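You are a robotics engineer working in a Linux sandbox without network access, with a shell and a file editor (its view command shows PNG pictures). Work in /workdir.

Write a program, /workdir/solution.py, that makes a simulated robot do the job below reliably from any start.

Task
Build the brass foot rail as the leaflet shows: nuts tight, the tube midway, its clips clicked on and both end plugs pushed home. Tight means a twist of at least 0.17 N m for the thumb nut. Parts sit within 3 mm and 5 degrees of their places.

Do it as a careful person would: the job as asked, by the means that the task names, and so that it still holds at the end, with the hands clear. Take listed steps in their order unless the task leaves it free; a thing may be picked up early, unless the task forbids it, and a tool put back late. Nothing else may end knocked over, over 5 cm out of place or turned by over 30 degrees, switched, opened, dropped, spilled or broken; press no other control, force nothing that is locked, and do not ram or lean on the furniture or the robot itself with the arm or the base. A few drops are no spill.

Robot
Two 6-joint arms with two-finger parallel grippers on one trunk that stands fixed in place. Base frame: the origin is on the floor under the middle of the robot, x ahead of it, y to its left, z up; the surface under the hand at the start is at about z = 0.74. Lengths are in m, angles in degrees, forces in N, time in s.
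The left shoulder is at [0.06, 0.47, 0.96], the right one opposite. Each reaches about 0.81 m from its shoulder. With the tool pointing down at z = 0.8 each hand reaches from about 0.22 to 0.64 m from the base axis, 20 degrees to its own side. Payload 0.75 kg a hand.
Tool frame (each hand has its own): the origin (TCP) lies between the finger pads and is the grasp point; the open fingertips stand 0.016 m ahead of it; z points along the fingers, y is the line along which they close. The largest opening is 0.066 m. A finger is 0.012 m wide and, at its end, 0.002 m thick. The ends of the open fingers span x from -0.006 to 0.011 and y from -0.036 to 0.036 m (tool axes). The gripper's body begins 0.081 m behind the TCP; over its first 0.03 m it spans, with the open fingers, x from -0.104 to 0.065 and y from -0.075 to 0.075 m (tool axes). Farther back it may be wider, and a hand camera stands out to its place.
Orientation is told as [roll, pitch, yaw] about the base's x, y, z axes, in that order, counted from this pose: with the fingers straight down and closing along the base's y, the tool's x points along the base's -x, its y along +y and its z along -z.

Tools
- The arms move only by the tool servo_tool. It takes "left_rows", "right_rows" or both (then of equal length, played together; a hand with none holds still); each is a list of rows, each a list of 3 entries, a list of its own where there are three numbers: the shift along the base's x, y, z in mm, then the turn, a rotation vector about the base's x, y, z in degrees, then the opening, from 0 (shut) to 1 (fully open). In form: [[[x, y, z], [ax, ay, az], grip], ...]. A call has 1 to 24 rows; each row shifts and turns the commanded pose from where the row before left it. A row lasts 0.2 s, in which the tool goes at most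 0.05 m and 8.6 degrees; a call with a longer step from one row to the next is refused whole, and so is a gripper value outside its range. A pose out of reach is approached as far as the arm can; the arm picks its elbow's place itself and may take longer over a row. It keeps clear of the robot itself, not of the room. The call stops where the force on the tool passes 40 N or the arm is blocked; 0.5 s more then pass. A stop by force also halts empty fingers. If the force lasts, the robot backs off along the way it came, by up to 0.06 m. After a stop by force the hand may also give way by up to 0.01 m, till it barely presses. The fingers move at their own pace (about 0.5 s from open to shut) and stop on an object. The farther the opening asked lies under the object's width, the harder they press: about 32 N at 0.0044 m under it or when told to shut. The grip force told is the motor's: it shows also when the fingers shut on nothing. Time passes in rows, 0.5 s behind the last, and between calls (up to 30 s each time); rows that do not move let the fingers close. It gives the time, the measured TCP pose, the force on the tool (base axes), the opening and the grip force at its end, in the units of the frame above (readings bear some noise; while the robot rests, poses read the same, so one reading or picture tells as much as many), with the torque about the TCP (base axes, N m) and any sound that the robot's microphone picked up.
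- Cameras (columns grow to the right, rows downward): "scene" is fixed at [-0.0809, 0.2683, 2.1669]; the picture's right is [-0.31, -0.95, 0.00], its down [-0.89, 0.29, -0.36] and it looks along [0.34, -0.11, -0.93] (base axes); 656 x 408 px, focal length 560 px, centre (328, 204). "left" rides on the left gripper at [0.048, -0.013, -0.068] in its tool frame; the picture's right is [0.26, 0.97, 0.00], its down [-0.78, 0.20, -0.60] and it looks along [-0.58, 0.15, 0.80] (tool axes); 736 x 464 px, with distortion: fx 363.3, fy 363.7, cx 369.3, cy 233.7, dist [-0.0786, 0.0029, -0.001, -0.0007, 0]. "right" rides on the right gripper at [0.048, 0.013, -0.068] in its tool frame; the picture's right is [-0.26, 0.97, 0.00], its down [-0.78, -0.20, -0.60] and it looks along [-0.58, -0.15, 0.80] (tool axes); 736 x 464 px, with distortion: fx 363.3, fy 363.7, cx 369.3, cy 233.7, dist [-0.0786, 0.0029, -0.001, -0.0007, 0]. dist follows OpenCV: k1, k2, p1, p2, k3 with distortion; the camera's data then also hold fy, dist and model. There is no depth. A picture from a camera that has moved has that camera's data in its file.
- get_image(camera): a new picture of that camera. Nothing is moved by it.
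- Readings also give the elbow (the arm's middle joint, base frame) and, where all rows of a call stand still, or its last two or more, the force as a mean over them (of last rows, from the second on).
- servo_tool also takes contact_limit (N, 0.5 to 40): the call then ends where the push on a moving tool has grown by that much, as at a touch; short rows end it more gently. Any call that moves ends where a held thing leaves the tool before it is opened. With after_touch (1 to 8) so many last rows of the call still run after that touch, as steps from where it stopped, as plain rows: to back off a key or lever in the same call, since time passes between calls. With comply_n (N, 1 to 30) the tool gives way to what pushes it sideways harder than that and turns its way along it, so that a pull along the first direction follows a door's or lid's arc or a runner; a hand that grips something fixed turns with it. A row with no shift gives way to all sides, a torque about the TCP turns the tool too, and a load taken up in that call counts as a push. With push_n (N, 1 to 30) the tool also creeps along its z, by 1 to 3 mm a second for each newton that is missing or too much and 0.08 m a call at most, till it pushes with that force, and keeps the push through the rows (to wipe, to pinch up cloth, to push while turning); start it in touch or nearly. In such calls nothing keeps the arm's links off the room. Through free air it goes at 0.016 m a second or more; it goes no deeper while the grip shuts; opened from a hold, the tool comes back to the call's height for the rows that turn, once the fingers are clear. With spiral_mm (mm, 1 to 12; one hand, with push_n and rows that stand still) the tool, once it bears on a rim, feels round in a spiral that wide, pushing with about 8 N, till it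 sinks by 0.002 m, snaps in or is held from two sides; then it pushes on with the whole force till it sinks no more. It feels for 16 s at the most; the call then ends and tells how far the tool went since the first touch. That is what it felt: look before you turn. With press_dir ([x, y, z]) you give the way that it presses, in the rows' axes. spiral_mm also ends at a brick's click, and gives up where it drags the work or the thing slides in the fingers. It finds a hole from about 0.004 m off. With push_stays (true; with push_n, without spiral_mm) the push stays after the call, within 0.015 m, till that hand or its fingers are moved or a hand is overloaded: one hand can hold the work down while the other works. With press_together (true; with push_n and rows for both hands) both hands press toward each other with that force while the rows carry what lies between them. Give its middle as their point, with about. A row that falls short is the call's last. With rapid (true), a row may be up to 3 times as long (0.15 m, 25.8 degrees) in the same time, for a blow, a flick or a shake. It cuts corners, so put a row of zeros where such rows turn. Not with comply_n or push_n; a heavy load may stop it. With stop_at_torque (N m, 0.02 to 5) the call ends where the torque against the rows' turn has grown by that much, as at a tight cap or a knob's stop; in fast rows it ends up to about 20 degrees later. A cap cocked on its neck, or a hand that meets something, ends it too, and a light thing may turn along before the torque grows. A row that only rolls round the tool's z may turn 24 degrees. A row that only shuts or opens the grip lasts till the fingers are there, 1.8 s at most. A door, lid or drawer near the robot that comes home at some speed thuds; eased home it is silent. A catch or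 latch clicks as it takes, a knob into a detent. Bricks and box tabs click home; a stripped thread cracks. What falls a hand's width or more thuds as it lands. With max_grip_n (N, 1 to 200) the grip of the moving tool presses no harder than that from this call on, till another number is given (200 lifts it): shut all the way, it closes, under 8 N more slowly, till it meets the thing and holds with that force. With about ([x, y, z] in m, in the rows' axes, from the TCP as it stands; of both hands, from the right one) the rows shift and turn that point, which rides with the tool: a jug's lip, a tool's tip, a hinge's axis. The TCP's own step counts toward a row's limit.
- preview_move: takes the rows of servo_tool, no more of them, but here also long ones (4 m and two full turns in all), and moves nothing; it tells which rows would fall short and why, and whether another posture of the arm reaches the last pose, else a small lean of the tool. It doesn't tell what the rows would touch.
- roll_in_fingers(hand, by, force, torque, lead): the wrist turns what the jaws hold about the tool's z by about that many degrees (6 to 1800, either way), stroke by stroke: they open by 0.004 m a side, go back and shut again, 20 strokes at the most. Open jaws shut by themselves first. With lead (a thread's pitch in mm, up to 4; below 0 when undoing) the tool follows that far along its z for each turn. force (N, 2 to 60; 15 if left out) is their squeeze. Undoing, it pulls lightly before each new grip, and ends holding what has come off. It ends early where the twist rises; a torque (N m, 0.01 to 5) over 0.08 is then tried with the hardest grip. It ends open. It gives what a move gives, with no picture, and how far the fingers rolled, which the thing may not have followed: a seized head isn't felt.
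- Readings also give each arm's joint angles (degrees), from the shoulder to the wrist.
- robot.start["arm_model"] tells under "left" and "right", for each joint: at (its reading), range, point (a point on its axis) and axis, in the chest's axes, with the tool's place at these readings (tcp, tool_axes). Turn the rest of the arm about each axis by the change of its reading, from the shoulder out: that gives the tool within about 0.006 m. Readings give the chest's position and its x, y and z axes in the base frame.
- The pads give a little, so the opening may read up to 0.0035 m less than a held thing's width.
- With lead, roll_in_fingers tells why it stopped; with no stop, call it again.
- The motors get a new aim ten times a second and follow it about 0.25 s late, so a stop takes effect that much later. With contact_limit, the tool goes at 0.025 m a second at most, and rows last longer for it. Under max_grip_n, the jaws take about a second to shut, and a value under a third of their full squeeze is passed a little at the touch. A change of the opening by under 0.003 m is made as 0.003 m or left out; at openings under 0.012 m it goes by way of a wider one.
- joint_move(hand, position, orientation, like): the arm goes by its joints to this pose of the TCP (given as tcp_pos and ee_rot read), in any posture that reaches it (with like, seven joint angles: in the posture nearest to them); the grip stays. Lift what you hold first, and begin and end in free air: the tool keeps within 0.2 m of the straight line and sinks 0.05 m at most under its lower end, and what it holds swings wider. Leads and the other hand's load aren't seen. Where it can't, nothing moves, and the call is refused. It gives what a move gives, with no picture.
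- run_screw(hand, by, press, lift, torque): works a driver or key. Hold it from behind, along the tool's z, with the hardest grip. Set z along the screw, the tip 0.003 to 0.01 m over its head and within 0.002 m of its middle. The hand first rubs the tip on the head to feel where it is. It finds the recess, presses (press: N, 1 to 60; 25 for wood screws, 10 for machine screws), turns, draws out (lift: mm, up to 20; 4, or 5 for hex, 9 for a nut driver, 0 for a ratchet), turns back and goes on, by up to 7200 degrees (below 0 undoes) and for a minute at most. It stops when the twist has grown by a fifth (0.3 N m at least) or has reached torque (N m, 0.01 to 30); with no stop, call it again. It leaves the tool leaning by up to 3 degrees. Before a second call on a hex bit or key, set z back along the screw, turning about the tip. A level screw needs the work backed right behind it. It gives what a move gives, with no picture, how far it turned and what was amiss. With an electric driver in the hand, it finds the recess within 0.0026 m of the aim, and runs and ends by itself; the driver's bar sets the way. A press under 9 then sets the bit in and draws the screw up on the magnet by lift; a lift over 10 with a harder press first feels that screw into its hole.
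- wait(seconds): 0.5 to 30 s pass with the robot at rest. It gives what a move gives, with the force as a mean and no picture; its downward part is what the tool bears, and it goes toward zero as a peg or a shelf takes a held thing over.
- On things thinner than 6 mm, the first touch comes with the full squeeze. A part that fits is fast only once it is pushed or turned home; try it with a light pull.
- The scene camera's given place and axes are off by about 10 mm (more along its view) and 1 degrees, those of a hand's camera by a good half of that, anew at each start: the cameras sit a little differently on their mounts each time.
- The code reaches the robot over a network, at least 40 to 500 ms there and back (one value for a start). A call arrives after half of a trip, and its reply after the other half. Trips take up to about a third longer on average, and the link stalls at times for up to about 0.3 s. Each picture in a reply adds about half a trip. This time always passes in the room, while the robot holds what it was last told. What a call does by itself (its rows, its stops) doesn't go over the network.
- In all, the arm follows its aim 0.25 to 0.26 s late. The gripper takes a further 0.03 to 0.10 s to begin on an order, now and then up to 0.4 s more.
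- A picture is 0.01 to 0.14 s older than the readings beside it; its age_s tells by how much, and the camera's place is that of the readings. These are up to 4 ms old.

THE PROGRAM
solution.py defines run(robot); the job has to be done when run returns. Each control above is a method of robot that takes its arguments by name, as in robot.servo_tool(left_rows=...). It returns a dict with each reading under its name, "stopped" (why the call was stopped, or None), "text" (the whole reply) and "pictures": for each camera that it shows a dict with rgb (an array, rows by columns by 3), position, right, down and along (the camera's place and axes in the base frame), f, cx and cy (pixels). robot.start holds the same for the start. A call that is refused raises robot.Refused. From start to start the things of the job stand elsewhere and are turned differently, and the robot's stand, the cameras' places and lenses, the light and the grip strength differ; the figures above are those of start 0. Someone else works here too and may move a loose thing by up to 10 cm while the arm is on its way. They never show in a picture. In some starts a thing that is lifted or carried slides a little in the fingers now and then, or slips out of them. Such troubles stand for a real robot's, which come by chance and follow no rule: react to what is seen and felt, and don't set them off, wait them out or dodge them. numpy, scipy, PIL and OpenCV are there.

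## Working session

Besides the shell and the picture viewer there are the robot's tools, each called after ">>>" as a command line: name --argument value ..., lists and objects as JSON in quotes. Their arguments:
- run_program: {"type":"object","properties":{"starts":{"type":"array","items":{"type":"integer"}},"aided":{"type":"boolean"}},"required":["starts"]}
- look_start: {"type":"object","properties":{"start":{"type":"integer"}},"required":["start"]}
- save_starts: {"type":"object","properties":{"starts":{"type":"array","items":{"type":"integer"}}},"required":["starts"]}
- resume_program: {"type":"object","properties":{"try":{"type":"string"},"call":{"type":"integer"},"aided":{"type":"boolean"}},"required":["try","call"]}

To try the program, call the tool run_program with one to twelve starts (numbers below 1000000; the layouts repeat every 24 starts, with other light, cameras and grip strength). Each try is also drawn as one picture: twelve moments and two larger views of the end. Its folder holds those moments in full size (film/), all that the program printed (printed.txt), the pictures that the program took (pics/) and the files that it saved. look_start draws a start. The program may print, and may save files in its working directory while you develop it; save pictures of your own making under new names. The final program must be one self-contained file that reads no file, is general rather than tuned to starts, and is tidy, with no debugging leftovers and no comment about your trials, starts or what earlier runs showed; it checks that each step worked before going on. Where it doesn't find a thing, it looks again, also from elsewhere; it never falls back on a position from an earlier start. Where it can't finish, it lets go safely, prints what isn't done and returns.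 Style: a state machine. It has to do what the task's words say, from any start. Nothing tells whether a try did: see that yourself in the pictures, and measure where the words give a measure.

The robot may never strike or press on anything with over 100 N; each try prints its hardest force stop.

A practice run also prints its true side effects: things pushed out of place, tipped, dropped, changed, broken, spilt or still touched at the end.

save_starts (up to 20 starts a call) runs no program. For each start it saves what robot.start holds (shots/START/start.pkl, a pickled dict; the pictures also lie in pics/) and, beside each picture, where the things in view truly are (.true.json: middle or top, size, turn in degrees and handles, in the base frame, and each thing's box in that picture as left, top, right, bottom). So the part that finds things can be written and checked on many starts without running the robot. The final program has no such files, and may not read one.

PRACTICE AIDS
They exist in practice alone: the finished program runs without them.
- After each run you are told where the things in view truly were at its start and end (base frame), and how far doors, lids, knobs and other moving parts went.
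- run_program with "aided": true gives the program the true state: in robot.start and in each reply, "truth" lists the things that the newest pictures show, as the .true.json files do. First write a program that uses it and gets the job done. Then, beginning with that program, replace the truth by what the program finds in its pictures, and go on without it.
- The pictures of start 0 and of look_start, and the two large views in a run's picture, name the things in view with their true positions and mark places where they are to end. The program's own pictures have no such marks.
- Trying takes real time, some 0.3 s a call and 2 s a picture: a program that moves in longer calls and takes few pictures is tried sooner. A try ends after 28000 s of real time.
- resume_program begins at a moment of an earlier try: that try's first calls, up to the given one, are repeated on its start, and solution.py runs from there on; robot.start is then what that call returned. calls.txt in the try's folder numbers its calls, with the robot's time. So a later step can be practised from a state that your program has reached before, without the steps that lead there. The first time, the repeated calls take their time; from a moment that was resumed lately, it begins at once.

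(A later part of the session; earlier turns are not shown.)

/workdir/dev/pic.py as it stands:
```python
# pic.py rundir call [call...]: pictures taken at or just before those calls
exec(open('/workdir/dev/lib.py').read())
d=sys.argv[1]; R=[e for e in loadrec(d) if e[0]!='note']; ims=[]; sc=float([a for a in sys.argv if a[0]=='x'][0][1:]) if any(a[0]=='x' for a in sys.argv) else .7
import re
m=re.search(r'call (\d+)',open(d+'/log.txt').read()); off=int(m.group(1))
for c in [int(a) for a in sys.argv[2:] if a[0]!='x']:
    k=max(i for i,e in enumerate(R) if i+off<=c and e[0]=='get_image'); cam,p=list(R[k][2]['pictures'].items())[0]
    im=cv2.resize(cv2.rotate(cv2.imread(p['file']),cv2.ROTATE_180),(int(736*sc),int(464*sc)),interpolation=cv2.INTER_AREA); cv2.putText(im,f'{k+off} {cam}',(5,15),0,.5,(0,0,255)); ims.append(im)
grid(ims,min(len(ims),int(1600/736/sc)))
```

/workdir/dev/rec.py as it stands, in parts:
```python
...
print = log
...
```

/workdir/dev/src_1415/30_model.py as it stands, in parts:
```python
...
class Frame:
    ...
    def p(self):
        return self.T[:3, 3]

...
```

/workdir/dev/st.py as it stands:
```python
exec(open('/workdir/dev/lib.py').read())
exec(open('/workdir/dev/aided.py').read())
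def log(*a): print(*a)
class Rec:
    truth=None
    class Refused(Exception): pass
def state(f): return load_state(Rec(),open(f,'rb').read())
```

```bash
cd /workdir && f(){ echo "=== $1"; sed -n "$2p" runs/043_start$1/log.txt | grep -v "trial\|option\|stroke " | cut -c1-190; }; f 205 297,345; f 208 249,275; f 209 333,345; f 210 246,270; f 207 520,545
```

```text
=== 205
== fetch nut6 call 454 clock 890 cpu 55 n 158
fetch: no nut can be picked up
== recover nut6 call 454 clock 890 cpu 56 n 158
== find_parts nut6 call 454 clock 890 cpu 56 n 158
search ['nut']
  new nut 1 0.73 [439.82 150.63 746.02] [-0.  0.  1.] [([0.434, 0.153, 0.746], -124.0, 0, [0.74, 0.752])]
search ['nut']
search ['nut']
  new nut 1 0.74 [320.07  52.39 746.01] [-0.  0.  1.] [([0.314, 0.055, 0.746], 93.0, 0, [0.74, 0.752])]
== clear nut6 call 462 clock 905 cpu 59 n 158
== fetch nut6 call 462 clock 905 cpu 60 n 158
leg nut [0.32 0.05 0.74] left -12 22 0.5 None
  approach nut left 0.77 [-1.12  0.51 -0.03  0.   -0.01  0.  ]
  at [ 0.29 -0.81  0.67 -0.08 -0.    0.23]
  width 0.0 [ 0.18 -0.52  0.34  0.15  0.01  0.05]
fetch: the fingers missed the nut
== recover nut6 call 473 clock 929 cpu 62 n 158
== find_parts nut6 call 473 clock 929 cpu 62 n 158
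search ['nut']
  new nut 1 0.81 [302.74 107.68 746.02] [-0. -0.  1.] [([0.297, 0.11, 0.746], 90.0, 0, [0.74, 0.752])]
  new nut 1 0.77 [565.75 -20.37 790.78] [-0.  0.  1.] [([0.56, -0.015, 0.792], 18.0, 0, [0.786, 0.798])]
== clear nut6 call 477 clock 933 cpu 63 n 164
== fetch nut6 call 477 clock 933 cpu 64 n 164
leg nut [0.3  0.11 0.74] left 12 22 0.5 None
  approach nut left 0.77 [-0.18  0.82 -0.    0.   -0.    0.  ]
  at [ 0.22 -0.22  0.02 -0.06 -0.15  0.04]
  width 0.0203 [ 0.33 -0.33 -0.08 -0.06 -0.15  0.04]
  hold nut 0.73 [-0.18  0.22 -0.27  0.29 -0.54  0.05] width 0.0203
== insert nut6 call 487 clock 950 cpu 66 n 164
  hold nut 0.75 [ 0.05 -0.05 -0.21  0.04 -0.05  0.05] width 0.0203
  hold nut 0.75 [ 0.05  0.01 -0.07 -0.02 -0.02  0.07] width 0.0203
  settled [ 0.07  0.21 16.89 -0.05  0.08 -0.  ]
  entered [-0.26 -0.04  6.81  0.07  0.09 -0.2 ]
  hold nut 0.7 [ 0.08  0.02  0.07  0.03 -0.32  0.03] width 0.0203
  miss [-0.4  -0.19  6.9 ] 0.4056979117764209 want 7.600000000000001
  check nut [('board', 0.73), ('block', 0.64), ('bracket', 0.69), ('nut', 0.77)] [-0.64 -0.73 10.01] 0.26046322985335946
== tighten nut6 call 499 clock 970 cpu 68 n 164
  check nut [('board', 0.81), ('block', 0.77), ('bracket', 0.73), ('nut', 0.7)] [-0.18 -0.2   6.24] 0.10229099724662949
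=== 208
== fetch nut6 call 384 clock 708 cpu 45 n 158
leg nut [0.29 0.07 0.74] left 0 22 0.1 None
  approach nut left 0.64 [-0.07  0.07  0.02 -0.   -0.   -0.  ]
  at [0.48 0.16 0.93 0.02 0.09 0.15]
  width 0.0 [ 1.47 -0.05  1.54  0.12 -0.01  0.25]
fetch: the fingers missed the nut
== recover nut6 call 394 clock 722 cpu 46 n 158
== find_parts nut6 call 394 clock 722 cpu 46 n 158
search ['nut']
  new nut 1 0.76 [263.43  19.   746.02] [ 0. -0.  1.] [([0.257, 0.018, 0.746], 170.0, 0, [0.74, 0.752])]
== clear nut6 call 398 clock 726 cpu 47 n 164
== fetch nut6 call 398 clock 726 cpu 48 n 164
leg nut [0.26 0.02 0.74] left 12 22 0.2 None
  approach nut left 0.72 [-0.32 -0.29  0.02 -0.   -0.   -0.  ]
  at [ 0.77  0.02  0.75  0.08 -0.05 -0.05]
  width 0.0202 [ 0.51  0.32  0.26  0.21  0.1  -0.05]
  hold nut 0.76 [ 0.42  0.19  0.01  0.39 -0.63  0.07] width 0.0202
== insert nut6 call 406 clock 739 cpu 50 n 164
  hold nut 0.7 [-0.02 -0.06 -0.06  0.08 -0.1  -0.07] width 0.0202
  hold nut 0.6 [-0.04 -0.02 -0.01 -0.03 -0.22  0.02] width 0.0202
=== 209
== fetch nut7 call 428 clock 827 cpu 54 n 164
leg nut [0.39 0.24 0.74] left 0 22 0.1 None
  gone clip [0.42 0.17 0.74] 0.0 0.0
  new clip 1 0.73 [405.99 202.61 757.14] [0. 0. 1.] [([0.397, 0.207, 0.757], 91.0, 0, [0.74, 0.774])]
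  approach nut left 0.7 [-1.09 -0.52  0.03  0.   -0.01 -0.  ]
fetch: the hand has no room at the nut
== recover nut7 call 431 clock 832 cpu 57 n 164
== find_parts nut7 call 431 clock 832 cpu 57 n 164
== clear nut7 call 431 clock 832 cpu 57 n 164
== fetch nut7 call 431 clock 832 cpu 58 n 164
leg nut [0.39 0.24 0.74] left 33 22 3.2 None
  approach nut left 0.66 [ 0.6   0.39 -0.01  0.   -0.    0.  ]
  at [-0.11 -0.01  1.16  0.04 -0.29 -0.17]
=== 210
  STOP stopped in row 10 (right hand): the torque grew by the amount asked; the commanded pose is now the measured one
  check nut [('board', 0.56), ('nut', 0.75), ('nut', 0.71), ('bracket', 0.7), ('block', 0.38)] [-0.16 -0.5   2.1 ] 0.218787353033019
  height 2.1 turns 6.23 [([0.51, -0.215, 0.792], 138.0, 0, [0.786, 0.798])]
  straddle [-0.81  1.1  -1.79  0.    0.23  0.24]
  STOP stopped in row 18 (right hand): the held thing left the tool; the commanded pose is now the measured one
tighten: the fingers lost the nut
== recover nut5 call 331 clock 724 cpu 66 n 164
== find_parts nut5 call 332 clock 726 cpu 66 n 164
search ['nut']
search ['nut']
search ['nut']
search ['nut']
search ['nut']
search ['nut']
search ['nut']
search ['nut']
search ['nut']
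search ['nut']
search ['nut']
  new nut 1 0.82 [264.45  32.79 746.02] [-0. -0.  1.] [([0.264, 0.029, 0.746], 173.0, 0, [0.74, 0.752])]
=== 207
leg plug [ 0.6  -0.3   0.74] right 12 38 1.1 None
  new plug 1 0.68 [ 628.56 -231.35  762.49] [-0. -0.  1.] [([0.619, -0.233, 0.762], -139.0, 0, [0.74, 0.785])]
  approach plug right 0.82 [-0.   -0.95 -0.05 -0.    0.   -0.  ]
  at [ 0.15 -0.42 -0.51  0.01 -0.15  0.14]
  width 0.0366 [ 2.16 -0.26  0.27  0.16 -0.32  0.08]
  hold plug 0.63 [ 0.15 -0.07  0.03 -0.14  0.45 -0.02] width 0.0366
== insert plug11 call 829 clock 1697 cpu 87 n 182
  hold plug 0.49 [ 0.08  0.07 -0.13 -0.01  0.05 -0.03] width 0.0366
  hold plug 0.49 [ 0.17  0.06 -0.09 -0.04  0.22 -0.02] width 0.0366
insert: the hand does not get to where it is sent
== recover plug11 call 843 clock 1720 cpu 89 n 182
  hold plug 0.67 [ 0.08 -0.02  0.27 -0.05  0.   -0.02] width 0.0366
  put down [-1.58  0.86 -0.26  0.    0.27  0.06]
== find_parts plug11 call 851 clock 1736 cpu 90 n 182
== clear plug11 call 851 clock 1736 cpu 90 n 182
== fetch plug11 call 851 clock 1736 cpu 91 n 182
  check tube [0.6716387726186582, 0.5931733290023888] [ 0.56  0.66 -0.42] 0.09705086612997672 [([0.559, 0.07, 0.832], -148.0, 90, [0.813, 0.851])]
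leg plug [ 0.46 -0.27  0.74] right -12 38 0.6 None
```

```bash
cd /workdir && f(){ echo "=== $1"; sed -n "$2p" runs/043_start$1/log.txt | grep -v "trial\|option\|stroke " | cut -c1-190; }; f 204 388,575; f 201 356,385;  f 201 440,475
```

```text
=== 204
leg clip [0.57 0.24 0.74] left 0 56 3.7 [0.26 0.   0.74]
  approach clip left 0.79 [-0.16  0.09 -0.02 -0.   -0.   -0.29]
  at [-0.59  0.89 -1.26  0.19  0.04 -0.01]
  width 0.0549 [-0.97  0.49 -1.24  0.1   0.09 -0.01]
  hold clip 0.74 [-0.34  0.3  -0.34 -0.1  -0.2  -0.09] width 0.0549
  STOP stopped in row 7 (left hand): the held thing left the tool; the commanded pose is now the measured one
fetch: the clip slipped out of the fingers
== recover clip9 call 536 clock 1169 cpu 75 n 176
== find_parts clip9 call 536 clock 1169 cpu 75 n 176
search ['clip']
search ['clip']
search ['clip']
search ['clip']
search ['clip']
search ['clip']
search ['clip']
search ['clip']
search ['clip']
search ['clip']
search ['clip']
search ['clip']
search ['clip']
search ['clip']
search ['clip']
  new plug 1 0.42 [472.32 130.42 762.5 ] [-0.  0.  1.] []
search ['clip']
search ['clip']
search ['clip']
search ['clip']
search ['clip']
search ['clip']
search ['clip']
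  new clip 1 0.49 [488.22 141.76 753.91] [-0.95 -0.29  0.14] [([0.471, 0.122, 0.761], -2.0, 132, [0.734, 0.789])]
search ['clip']
search ['clip']
search ['clip']
search ['clip']
search ['clip']
== clear clip9 call 601 clock 1286 cpu 96 n 176
== fetch clip9 call 601 clock 1286 cpu 97 n 176
leg clip [0.72 0.24 0.74] left -40 56 5.2 [ 0.29 -0.03  0.74]
  approach clip left 0.7 [ 0.61  0.31  0.    0.   -0.    0.03]
  at [ 0.92  0.02  0.09 -0.11  0.03 -0.05]
  width 0.0549 [ 1.12  0.28  0.16  0.1  -0.07 -0.05]
  hold clip 0.54 [-0.79  0.37 -0.58 -0.44 -0.2   0.06] width 0.0549
  hold clip 0.5 [ 0.02  0.02  0.05 -0.04 -0.01  0.  ] width 0.0549
  put down [ 0.89  0.43  0.56  0.19 -0.24 -0.55]
== fetch clip9 call 618 clock 1321 cpu 99 n 176
leg clip [ 0.29 -0.03  0.74] right 0 56 0.6 None
  approach clip right 0.69 [ 0.11  0.85 -0.02  0.   -0.   -0.04]
  at [ 0.4  -1.13 -0.07 -0.12  0.21 -0.04]
  width 0.0548 [ 1.01 -0.25  0.72  0.05 -0.11 -0.14]
  hold clip 0.63 [-1.32 -0.31 -0.4   0.04 -0.05 -0.07] width 0.0548
== insert clip9 call 634 clock 1349 cpu 100 n 176
  hold clip 0.65 [ 0.35  0.07  2.76 -0.28  1.34  0.02] width 0.0548
  hold clip 0.63 [ 0.02  0.05  0.01 -0.12  0.08  0.01] width 0.0548
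  settled [-0.15 -0.11 12.69  0.18  0.07 -0.17]
  entered [ 0.32 -0.34  4.06  0.06 -0.05 -0.02]
  hold clip 0.63 [ 0.03  0.   -0.03 -0.01 -0.06 -0.01] width 0.0548
  miss [-0.13  0.43  4.03] 0.12211262303825739 want 4.0
  check clip [('board', 0.61), ('tube', 0.5), ('clip', 0.63), ('nut', 0.0), ('nut', 0.0), ('bracket', 0.47), ('block', 0.53)] [ 0.1  -0.12  1.36] 0.29790686811746875
== snap clip9 call 648 clock 1371 cpu 102 n 176
  check clip [('board', 0.74), ('tube', 0.62), ('clip', 0.69), ('nut', 0.72), ('nut', 0.85), ('bracket', 0.72), ('block', 0.69)] [ 0.09 -0.29  1.42] 0.7650385365648366
  press (0, 9, 0) 2 [-0.24  0.04  0.77 -0.08  0.19 -0.05] [4.  1.1 9.3] offset 0.0021452651779218955
  press (0, 9, 0) 8 [-1.34 -0.46  0.99 -0.09  0.19 -0.05] [6.6 2.8 6.7] offset 0.00312302255047703
  press (0, 9, 0) 12 [-1.22 -0.44  0.83  0.05  0.37 -0.12] [-5.8 -2.2 13.6] offset 0.011879917867597817
HEARD snap
  press (0, 9, 0) 16 [-1.31 -0.83 -0.05  0.09  0.51 -0.31] [ 0.3 -0.8 20.1] offset 0.020135008661313004
  check clip [('board', 0.65), ('tube', 0.63), ('clip', 0.71), ('nut', 0.8), ('nut', 0.86), ('bracket', 0.71), ('block', 0.7)] [ 0.16 -0.36 -0.27] 0.7375787218550062
== fetch clip10 call 659 clock 1387 cpu 103 n 176
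fetch: no clip can be picked up
== recover clip10 call 659 clock 1387 cpu 103 n 176
== find_parts clip10 call 659 clock 1387 cpu 103 n 176
search ['clip']
search ['clip']
search ['clip']
search ['clip']
search ['clip']
search ['clip']
search ['clip']
search ['clip']
search ['clip']
search ['clip']
search ['clip']
search ['clip']
search ['clip']
search ['clip']
search ['clip']
search ['clip']
search ['clip']
search ['clip']
search ['clip']
search ['clip']
search ['clip']
search ['clip']
  new clip 1 0.45 [491.43 145.44 753.18] [-0.97  0.22  0.05] [([0.471, 0.122, 0.761], -2.0, 132, [0.734, 0.789])]
search ['clip']
search ['clip']
search ['clip']
search ['clip']
search ['clip']
== clear clip10 call 723 clock 1506 cpu 123 n 176
== fetch clip10 call 723 clock 1506 cpu 123 n 176
fetch: no clip can be picked up
== recover clip10 call 723 clock 1506 cpu 124 n 176
== find_parts clip10 call 723 clock 1506 cpu 124 n 176
search ['clip']
search ['clip']
search ['clip']
search ['clip']
  gone plug [ 0.6  -0.32  0.74] 0.0 0.7882353
search ['clip', 'plug']
search ['clip', 'plug']
  new plug 1 0.77 [ 595.69 -324.84  762.5 ] [0. 0. 1.] [([0.592, -0.325, 0.762], 11.0, 0, [0.74, 0.785])]
search ['clip']
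search ['clip']
search ['clip']
search ['clip']
search ['clip']
search ['clip']
  gone plug [ 0.62 -0.45  0.74] 0.0 nan
search ['clip', 'plug']
search ['clip', 'plug']
search ['clip', 'plug']
  new clip 1 0.41 [478.26 138.9  756.87] [ 0.05  0.09 -1.  ] [([0.471, 0.122, 0.761], -2.0, 132, [0.734, 0.789])]
  ADRIFT right [-0.03 -0.21  0.3  -0.09 -0.23  0.01]
=== 201
  put down [-1.13  1.32 -1.06  0.41 -0.17  0.22]
== fetch nut7 call 436 clock 1080 cpu 138 n 176
leg nut [ 0.36 -0.15  0.75] right 40 22 7.0 [0.34 0.03 0.74]
  approach nut right 0.66 [ 0.25 -0.96 -0.47 -2.67  1.01 -0.49]
  at [-0.39  1.   -0.22 -0.11  0.06  0.24]
  width 0.0209 [ 1.11  1.56 -0.3   0.2  -0.22  0.04]
  hold nut 0.18 [0. 0. 0. 0. 0. 0.] width 0.0209
fetch: the nut can't be made out in the fingers
== recover nut7 call 443 clock 1103 cpu 149 n 176
  hold nut 0.76 [-0.94 -0.48  2.31 -0.44 -1.06 -0.36] width 0.0209
  put down [-0.31  1.35  0.07 -0.02  0.35 -0.27]
== find_parts nut7 call 451 clock 1121 cpu 150 n 176
== clear nut7 call 451 clock 1121 cpu 150 n 176
== fetch nut7 call 451 clock 1121 cpu 151 n 176
leg nut [ 0.48 -0.45  0.74] right -12 22 3.6 [0.23 0.   0.74]
  approach nut right 0.68 [-0.05  1.13  0.02  0.   -0.    0.  ]
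  at [ 0.26 -0.08  0.06  0.09  0.16 -0.02]
  width 0.0202 [ 1.05 -0.25  0.17  0.23  0.02 -0.18]
  hold nut 0.76 [-0.91 -0.3  -0.17  0.04  1.2  -0.03] width 0.0202
  hold nut 0.72 [ 0.16  0.   -0.17  0.09  0.28 -0.02] width 0.0202
  put down [ 1.26 -1.4   0.15 -0.32 -0.21  0.17]
=== 201
tighten: the nut is upside down
== recover nut7 call 553 clock 1399 cpu 163 n 176
== find_parts nut7 call 553 clock 1399 cpu 163 n 176
== clear nut7 call 553 clock 1399 cpu 163 n 176
== fetch nut7 call 553 clock 1399 cpu 165 n 176
leg nut [0.46 0.2  0.8 ] left -120 22 8.6 [0.5  0.36 0.75]
  approach nut left 0.76 [-0.09  0.64 -0.15  0.17  0.16 -0.62]
  at [-0.14 -0.16  0.58  0.01 -0.08  0.07]
  width 0.0204 [ 0.04 -0.49  0.42 -0.15  0.01  0.37]
  STOP stopped in row 5 (left hand): the held thing left the tool; the commanded pose is now the measured one
fetch: the nut slipped out of the fingers
== recover nut7 call 560 clock 1418 cpu 169 n 176
== find_parts nut7 call 560 clock 1418 cpu 169 n 176
search ['nut']
  new nut 1 0.67 [520.71 201.57 746.02] [-0.  0.  1.] [([0.508, 0.206, 0.772], 139.0, 90, [0.759, 0.786])]
== clear nut7 call 564 clock 1424 cpu 169 n 176
== fetch nut7 call 564 clock 1424 cpu 172 n 176
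fetch: no nut can be picked up
== recover nut7 call 564 clock 1424 cpu 175 n 176
== find_parts nut7 call 564 clock 1424 cpu 175 n 176
  new nut 3 0.61 [509.99 202.53 772.95] [0.65 0.76 0.  ] [([0.508, 0.206, 0.772], 139.0, 90, [0.759, 0.786])]
== clear nut7 call 572 clock 1444 cpu 178 n 176
== fetch nut7 call 572 clock 1444 cpu 180 n 176
leg nut [0.51 0.2  0.77] left 46 22 3.9 None
  approach nut left 0.45 [ 0.61  0.88 -0.31  1.13  0.51  2.77]
  at [-0.2   0.97  0.85 -0.03 -0.02 -0.15]
  width 0.0208 [-0.22  0.85  0.77  0.13  0.13 -0.05]
```

```bash
cd /workdir && grep -n "gone" runs/043_start*/log.txt | cut -c10-120 | head -50; cat > dev/t71.py <<'E'
exec(open('/workdir/dev/st.py').read())
for n in (473,477,499):
    job,st=state(f'runs/043_start205/state_{n}.pkl'); rig=job.rig
    print(n,[((p.p*1e3).round(),p.is_loose,bool(p.sure),round(p.merit,2)) for p in rig.parts if p.kind=='nut'])
E
OMP_NUM_THREADS=1 python3 dev/t71.py; python3 dev/pic.py runs/043_start205 476 x1
```

```text
start201/log.txt:67:  gone clip [0.45 0.28 0.74] 0.16 0.8611232
start204/log.txt:546:  gone plug [ 0.6  -0.32  0.74] 0.0 0.7882353
start204/log.txt:556:  gone plug [ 0.62 -0.45  0.74] 0.0 nan
start205/log.txt:48:  gone nut [0.44 0.15 0.74] 0.0 0.0
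start205/log.txt:49:  gone nut [0.32 0.05 0.74] 0.0 nan
start207/log.txt:490:  gone plug [ 0.63 -0.23  0.74] 0.0 0.71428573
start209/log.txt:335:  gone clip [0.42 0.17 0.74] 0.0 0.0
start210/log.txt:62:  gone nut [0.26 0.03 0.74] 0.0 nan
473 [(array([ 565., -119.,  786.]), False, True, 0.76), (array([565., -19., 785.]), False, True, 0.7), (array([440., 151., 740.]), True, True, np.float32(0.22))]
477 [(array([ 564., -120.,  786.]), False, True, 0.76), (array([565., -20., 785.]), False, True, 0.7), (array([440., 150., 740.]), True, True, np.float32(0.22)), (array([302., 107., 740.]), True, True, 0.41)]
499 [(array([ 564., -120.,  786.]), False, True, 0.76), (array([565., -20., 786.]), False, True, 0.7), (array([439., 150., 740.]), True, True, 0.6), (array([567., 149., 796.]), False, True, 0.7)]
```

View /workdir/v/a.png

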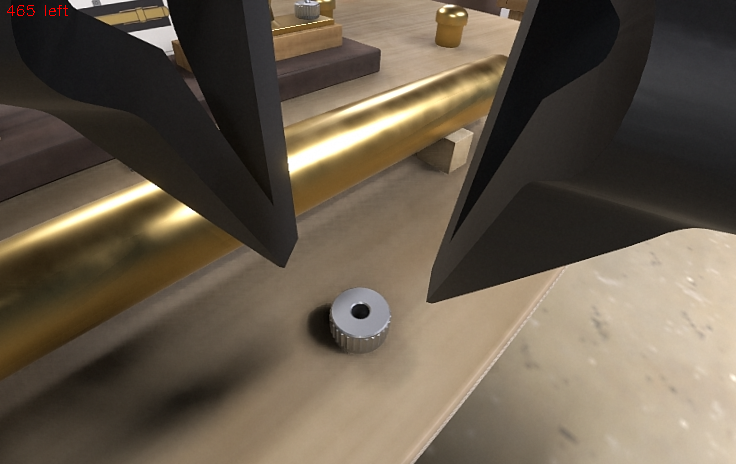

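```bash
cd /workdir && (OMP_NUM_THREADS=1 python3 dev/t30.py $(seq 0 11) > /tmp/old_a.txt 2>&1 & OMP_NUM_THREADS=1 python3 dev/t30.py $(seq 12 23) > /tmp/old_b.txt 2>&1; wait); cat /tmp/old_a.txt /tmp/old_b.txt | cut -c1-260; sed -n '/def fit/,/^class/p' src/30_model.py | head -70
```

```text
 0 (0.51,+0.07) bl:l33/6 bl:l0/3 br:r12/1 br:r24/4>l0/0 nu:r-12/0 nu:l33/2 nu:l0/0 nu:r33/4>l0/0 cl:l0/4>r24/1 cl:l0/1 pl:r-12/1 pl:r0/3>l0/0 t16
 1 (0.51,-0.13) [DRAG block [-27.   5.] 1.1] bl:l0/5>r24/2 bl:l33/2 br:r0/0 br:r0/5>l33/1 nu:r0/0 nu:r0/0 nu:r-12/1 nu:l24/1 cl:l0/4>r0/1 cl:l33/2 pl:r0/0 pl:r-24/4>l0/0 t36
 2 (0.51,+0.07) [MOVE plug 33/1.1] [DRAG nut [16. 58.] 1.9] [MOVE nut -12/0.1] bl:l40/5 bl:l0/1 br:r-12/1 br:r0/3>l0/0 nu:r-12/0 nu:l-24/1 nu:l0/0 nu:l0/0 cl:l-12/4>r24/1 cl:l-12/3 pl:r0/1 pl:r0/3>l0/0 t38
 3 (0.51,+0.07) bl:l40/5 bl:l24/2 br:r-12/1 br:r0/3>l0/0 nu:r-12/0 nu:l0/4>l-24/1 nu:l0/0 nu:l12/3 cl:l0/4>r24/1 cl:l0/2 pl:r24/1 pl:r0/3>l0/0 t25
 4 (0.56,+0.02) [MOVE nut -33/3.7] [DRAG nut [ 26. -97.] 4.1] [MOVE nut -33/1.3] bl:l0/5>r-24/2 bl:l12/1 br:r12/1 br:r0/3>l-12/0 nu:r-12/0 nu:r33/2 nu:l-24/1 nu:l0/0 cl:r-24/3 cl:l12/1 pl:r-12/1 pl:r-12/4>l-12/1 t35
 5 (0.51,+0.07) bl:l40/5 bl:l0/0 br:r12/1 br:r0/3>l0/0 nu:r-12/0 nu:l-24/1 nu:l0/0 nu:l-24/3 cl:l-12/4>r24/1 cl:l0/3 pl:r0/0 pl:r12/5>l0/0 t14
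 6 (0.56,+0.02) [DRAG nut [ 40. -69.] 4.5] [MOVE nut -33/1.6] bl:l0/4>r-24/2 bl:l12/1 br:r12/1 br:r0/3>l-12/0 nu:r-12/0 nu:r33/2 nu:l-24/1 nu:l-33/2 cl:l0/4>r-24/1 cl:l-12/3 pl:r-12/1 pl:r-24/4>l-12/1 t30
 7 (0.56,-0.08) bl:l0/4>r0/1 bl:l33/3 br:r0/0 br:r0/4>l33/1 nu:r0/0 nu:r-12/0 nu:r-33/2 nu:r0/3>l-12/1 cl:l40/5>r-12/1 cl:l33/6>l33/2 pl:r12/1 pl:r-12/4>l-12/1 t16
 8 (0.51,+0.07) [MOVE plug -24/0.4] [DRAG block [-16.  -0.] 0.6] bl:l40/5 bl:l0/1 br:r-12/1 br:r0/3>l0/0 nu:r-12/0 nu:l-24/1 nu:l0/0 nu:r0/3>l0/0 cl:l0/4>r24/1 cl:l-12/1 pl:r12/1 pl:r0/3>l0/0 t30
 9 (0.46,+0.02) bl:l40/5 bl:l0/1 br:r0/0 br:r-24/3>l0/0 nu:r0/0 nu:r-12/0 nu:l-12/0 nu:r0/3>l0/0 cl:l0/4>r0/1 cl:l-12/3 pl:r-12/1 pl:r0/3>l0/0 t21
10 (0.61,-0.03) [MOVE plug 33/1.1] bl:l0/6>r-33/4 bl:l40/5 br:r-24/1 br:r0/4>l-33/1 nu:r-12/0 nu:r33/2 nu:l40/4 nu:l-24/1 cl:l-33/5>r33/2 cl:l46/4 pl:r-12/1 pl:r0/4>l-12/1 t16
11 (0.51,+0.12) bl:l33/3 bl:l-12/1 br:r24/1 br:r0/3>l0/0 nu:l0/3>r-12/0 nu:l-12/1 nu:l0/0 nu:l-24/2 cl:l33/3 cl:l-24/3 pl:r-12/1 pl:r46/5>l0/0 t18
12 (0.51,-0.13) bl:r24/6 bl:l24/3 br:r0/0 br:r33/2 nu:r0/0 nu:r0/0 nu:r-12/1 nu:l-12/1 cl:l0/4>r0/1 cl:l-40/3 pl:r0/0 pl:r0/4>l0/0 t14
13 (0.56,+0.07) [MOVE nut 24/3.1] bl:l0/6>r-33/3 bl:l0/1 br:r24/1 br:r0/3>l-12/0 nu:r-12/0 nu:l-40/3 nu:l-12/0 nu:r0/3>l0/0 cl:l0/4>r33/2 cl:l12/1 pl:r12/1 pl:r-24/4>l-12/0 t27
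14 (0.51,+0.07) bl:l40/5 bl:l0/2 br:r-12/1 br:r0/3>l0/0 nu:r-12/0 nu:l-24/1 nu:l-12/0 nu:l12/2 cl:l-12/4>r24/1 cl:l-24/1 pl:r-12/1 pl:r-12/3>l0/0 t12
15 (0.56,+0.07) bl:l0/6>r-33/3 bl:l0/1 br:r24/1 br:r0/3>l-12/0 nu:r-12/0 nu:l-33/2 nu:l-12/0 nu:l-12/0 cl:l0/4>r33/2 cl:l-12/1 pl:r24/1 pl:r-12/4>l-12/0 t15
16 (0.51,+0.07) bl:l33/6 bl:l0/1 br:r-12/1 br:r0/3>l0/0 nu:r-12/0 nu:l33/2 nu:l0/0 nu:l0/1 cl:l0/4>r24/1 cl:l0/3 pl:r-12/1 pl:r0/3>l0/0 t17
17 (0.51,+0.07) [MOVE nut -12/0.2] bl:l40/5 bl:l0/1 br:r-12/1 br:r0/3>l0/0 nu:r-12/0 nu:l-24/1 nu:l0/0 nu:l0/0 cl:l0/4>r24/1 cl:l0/2 pl:r12/1 pl:r-46/6>l0/0 t17
18 (0.51,-0.13) [DRAG block [-54.  39.] 1.1] [DRAG bracket [-33.   6.] 0.6] bl:l0/5>r24/2 bl:l-33/2 br:r0/0 br:r33/2 nu:r0/0 nu:r-12/1 nu:r-12/1 nu:r24/8>l-12/0 cl:l0/4>r0/1 cl:l-33/2 pl:r-12/0 pl:r0/3>l0/0 t36
19 (0.61,-0.03) [MOVE plug 51/3.6] bl:l0/6>r24/4 bl:l0/8>l40/5 br:r-24/1 br:r0/4>l-33/1 nu:r-33/3 nu:r-40/4 nu:l40/5 nu:l24/1 cl:l0/5>r33/2 cl:l24/4 pl:r12/1 pl:r0/4>l-12/1 t22
20 (0.51,+0.07) [MOVE plug -33/1.0] bl:l40/5 bl:l0/1 br:r12/1 br:r0/3>l0/0 nu:r-12/0 nu:l-24/1 nu:l0/0 nu:r33/4>l0/0 cl:l0/4>r24/1 cl:l-12/1 pl:r12/1 pl:r0/3>l0/0 t22
21 (0.51,+0.07) [MOVE plug 40/1.1] bl:l40/5 bl:l0/1 br:r12/1 br:r0/3>l0/0 nu:r-12/0 nu:l-24/1 nu:l0/0 nu:l-40/4 cl:l0/4>r24/1 cl:l-12/1 pl:r0/0 pl:r-12/3>l0/0 t19
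22 (0.51,+0.07) [MOVE plug 40/1.1] bl:l33/6 bl:l0/1 br:r-12/1 br:r12/4>l0/0 nu:r-12/0 nu:l-24/1 nu:l0/0 nu:l0/0 cl:l0/4>r24/1 cl:l12/1 pl:r12/1 pl:r0/3>l0/0 t16
23 (0.51,+0.07) [DRAG nut [ 30. -52.] 2.8] [MOVE nut -33/1.5] bl:l40/5 bl:l-24/2 br:r-12/1 br:r-12/3>l-12/0 nu:r-12/0 nu:l24/2 nu:l0/0 nu:l0/0 cl:l0/4>r24/1 cl:l12/1 pl:r12/1 pl:r-12/3>l0/0 t28
    def fit(self, views, bodies, search=True):
        """Updates the state by the edges of (picture, body) pairs; gives each pair's share of edges found."""
        start = self.x.copy()
        aims = []
        for picture, body in views if search else ():
            aim = self.slide(Outline(picture, body, bodies, 5), start)
            if aim:
                aims.append(aim)
                self.follow(start, aims)
        A, found = 0, []
        for reach, sigmas in ((12, (5, 4, 3, 2.5)), (6, (2.5, 2, 1.5, 1.2)), (3.5, (1.0, 0.8, 0.7, 0.7))):
            outlines = [Outline(picture, body, bodies, 4) for picture, body in views]
            used = [o for o in outlines if len(o.points) >= 6]
            if not used:
                return [0.0] * len(views)
            for o in used:
                o.offsets, o.merits = o.picture.edges_across(o, reach)
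                o.J = o.slopes(o.normal)
            for sigma in sigmas:
                residual, weight = [], []
                for o in used:
                    miss = o.offsets - ((o.now() - o.pixels) * o.normal).sum(1)[:, None]
                    like = o.merits ** 2 * np.exp(-0.5 * (miss / sigma) ** 2)
                    total = like.sum(1)
                    residual.append((like * miss).sum(1) / (total + 1e-9))
                    o.trust = total / (total + 0.15) * o.weight
                    weight.append(o.trust / max(sigma, 1.0) ** 2 * min(1.0, 100 / o.weight.sum()))
                A = self.solve(start, np.vstack([o.J for o in used]), np.concatenate(residual), np.concatenate(weight))
            found = [o.found() if o in used else 0.0 for o in outlines]
        P = np.linalg.solve(np.eye(len(self.x)) + self.P @ A, self.P)
        self.P = (P + P.T) / 2
        return found
```

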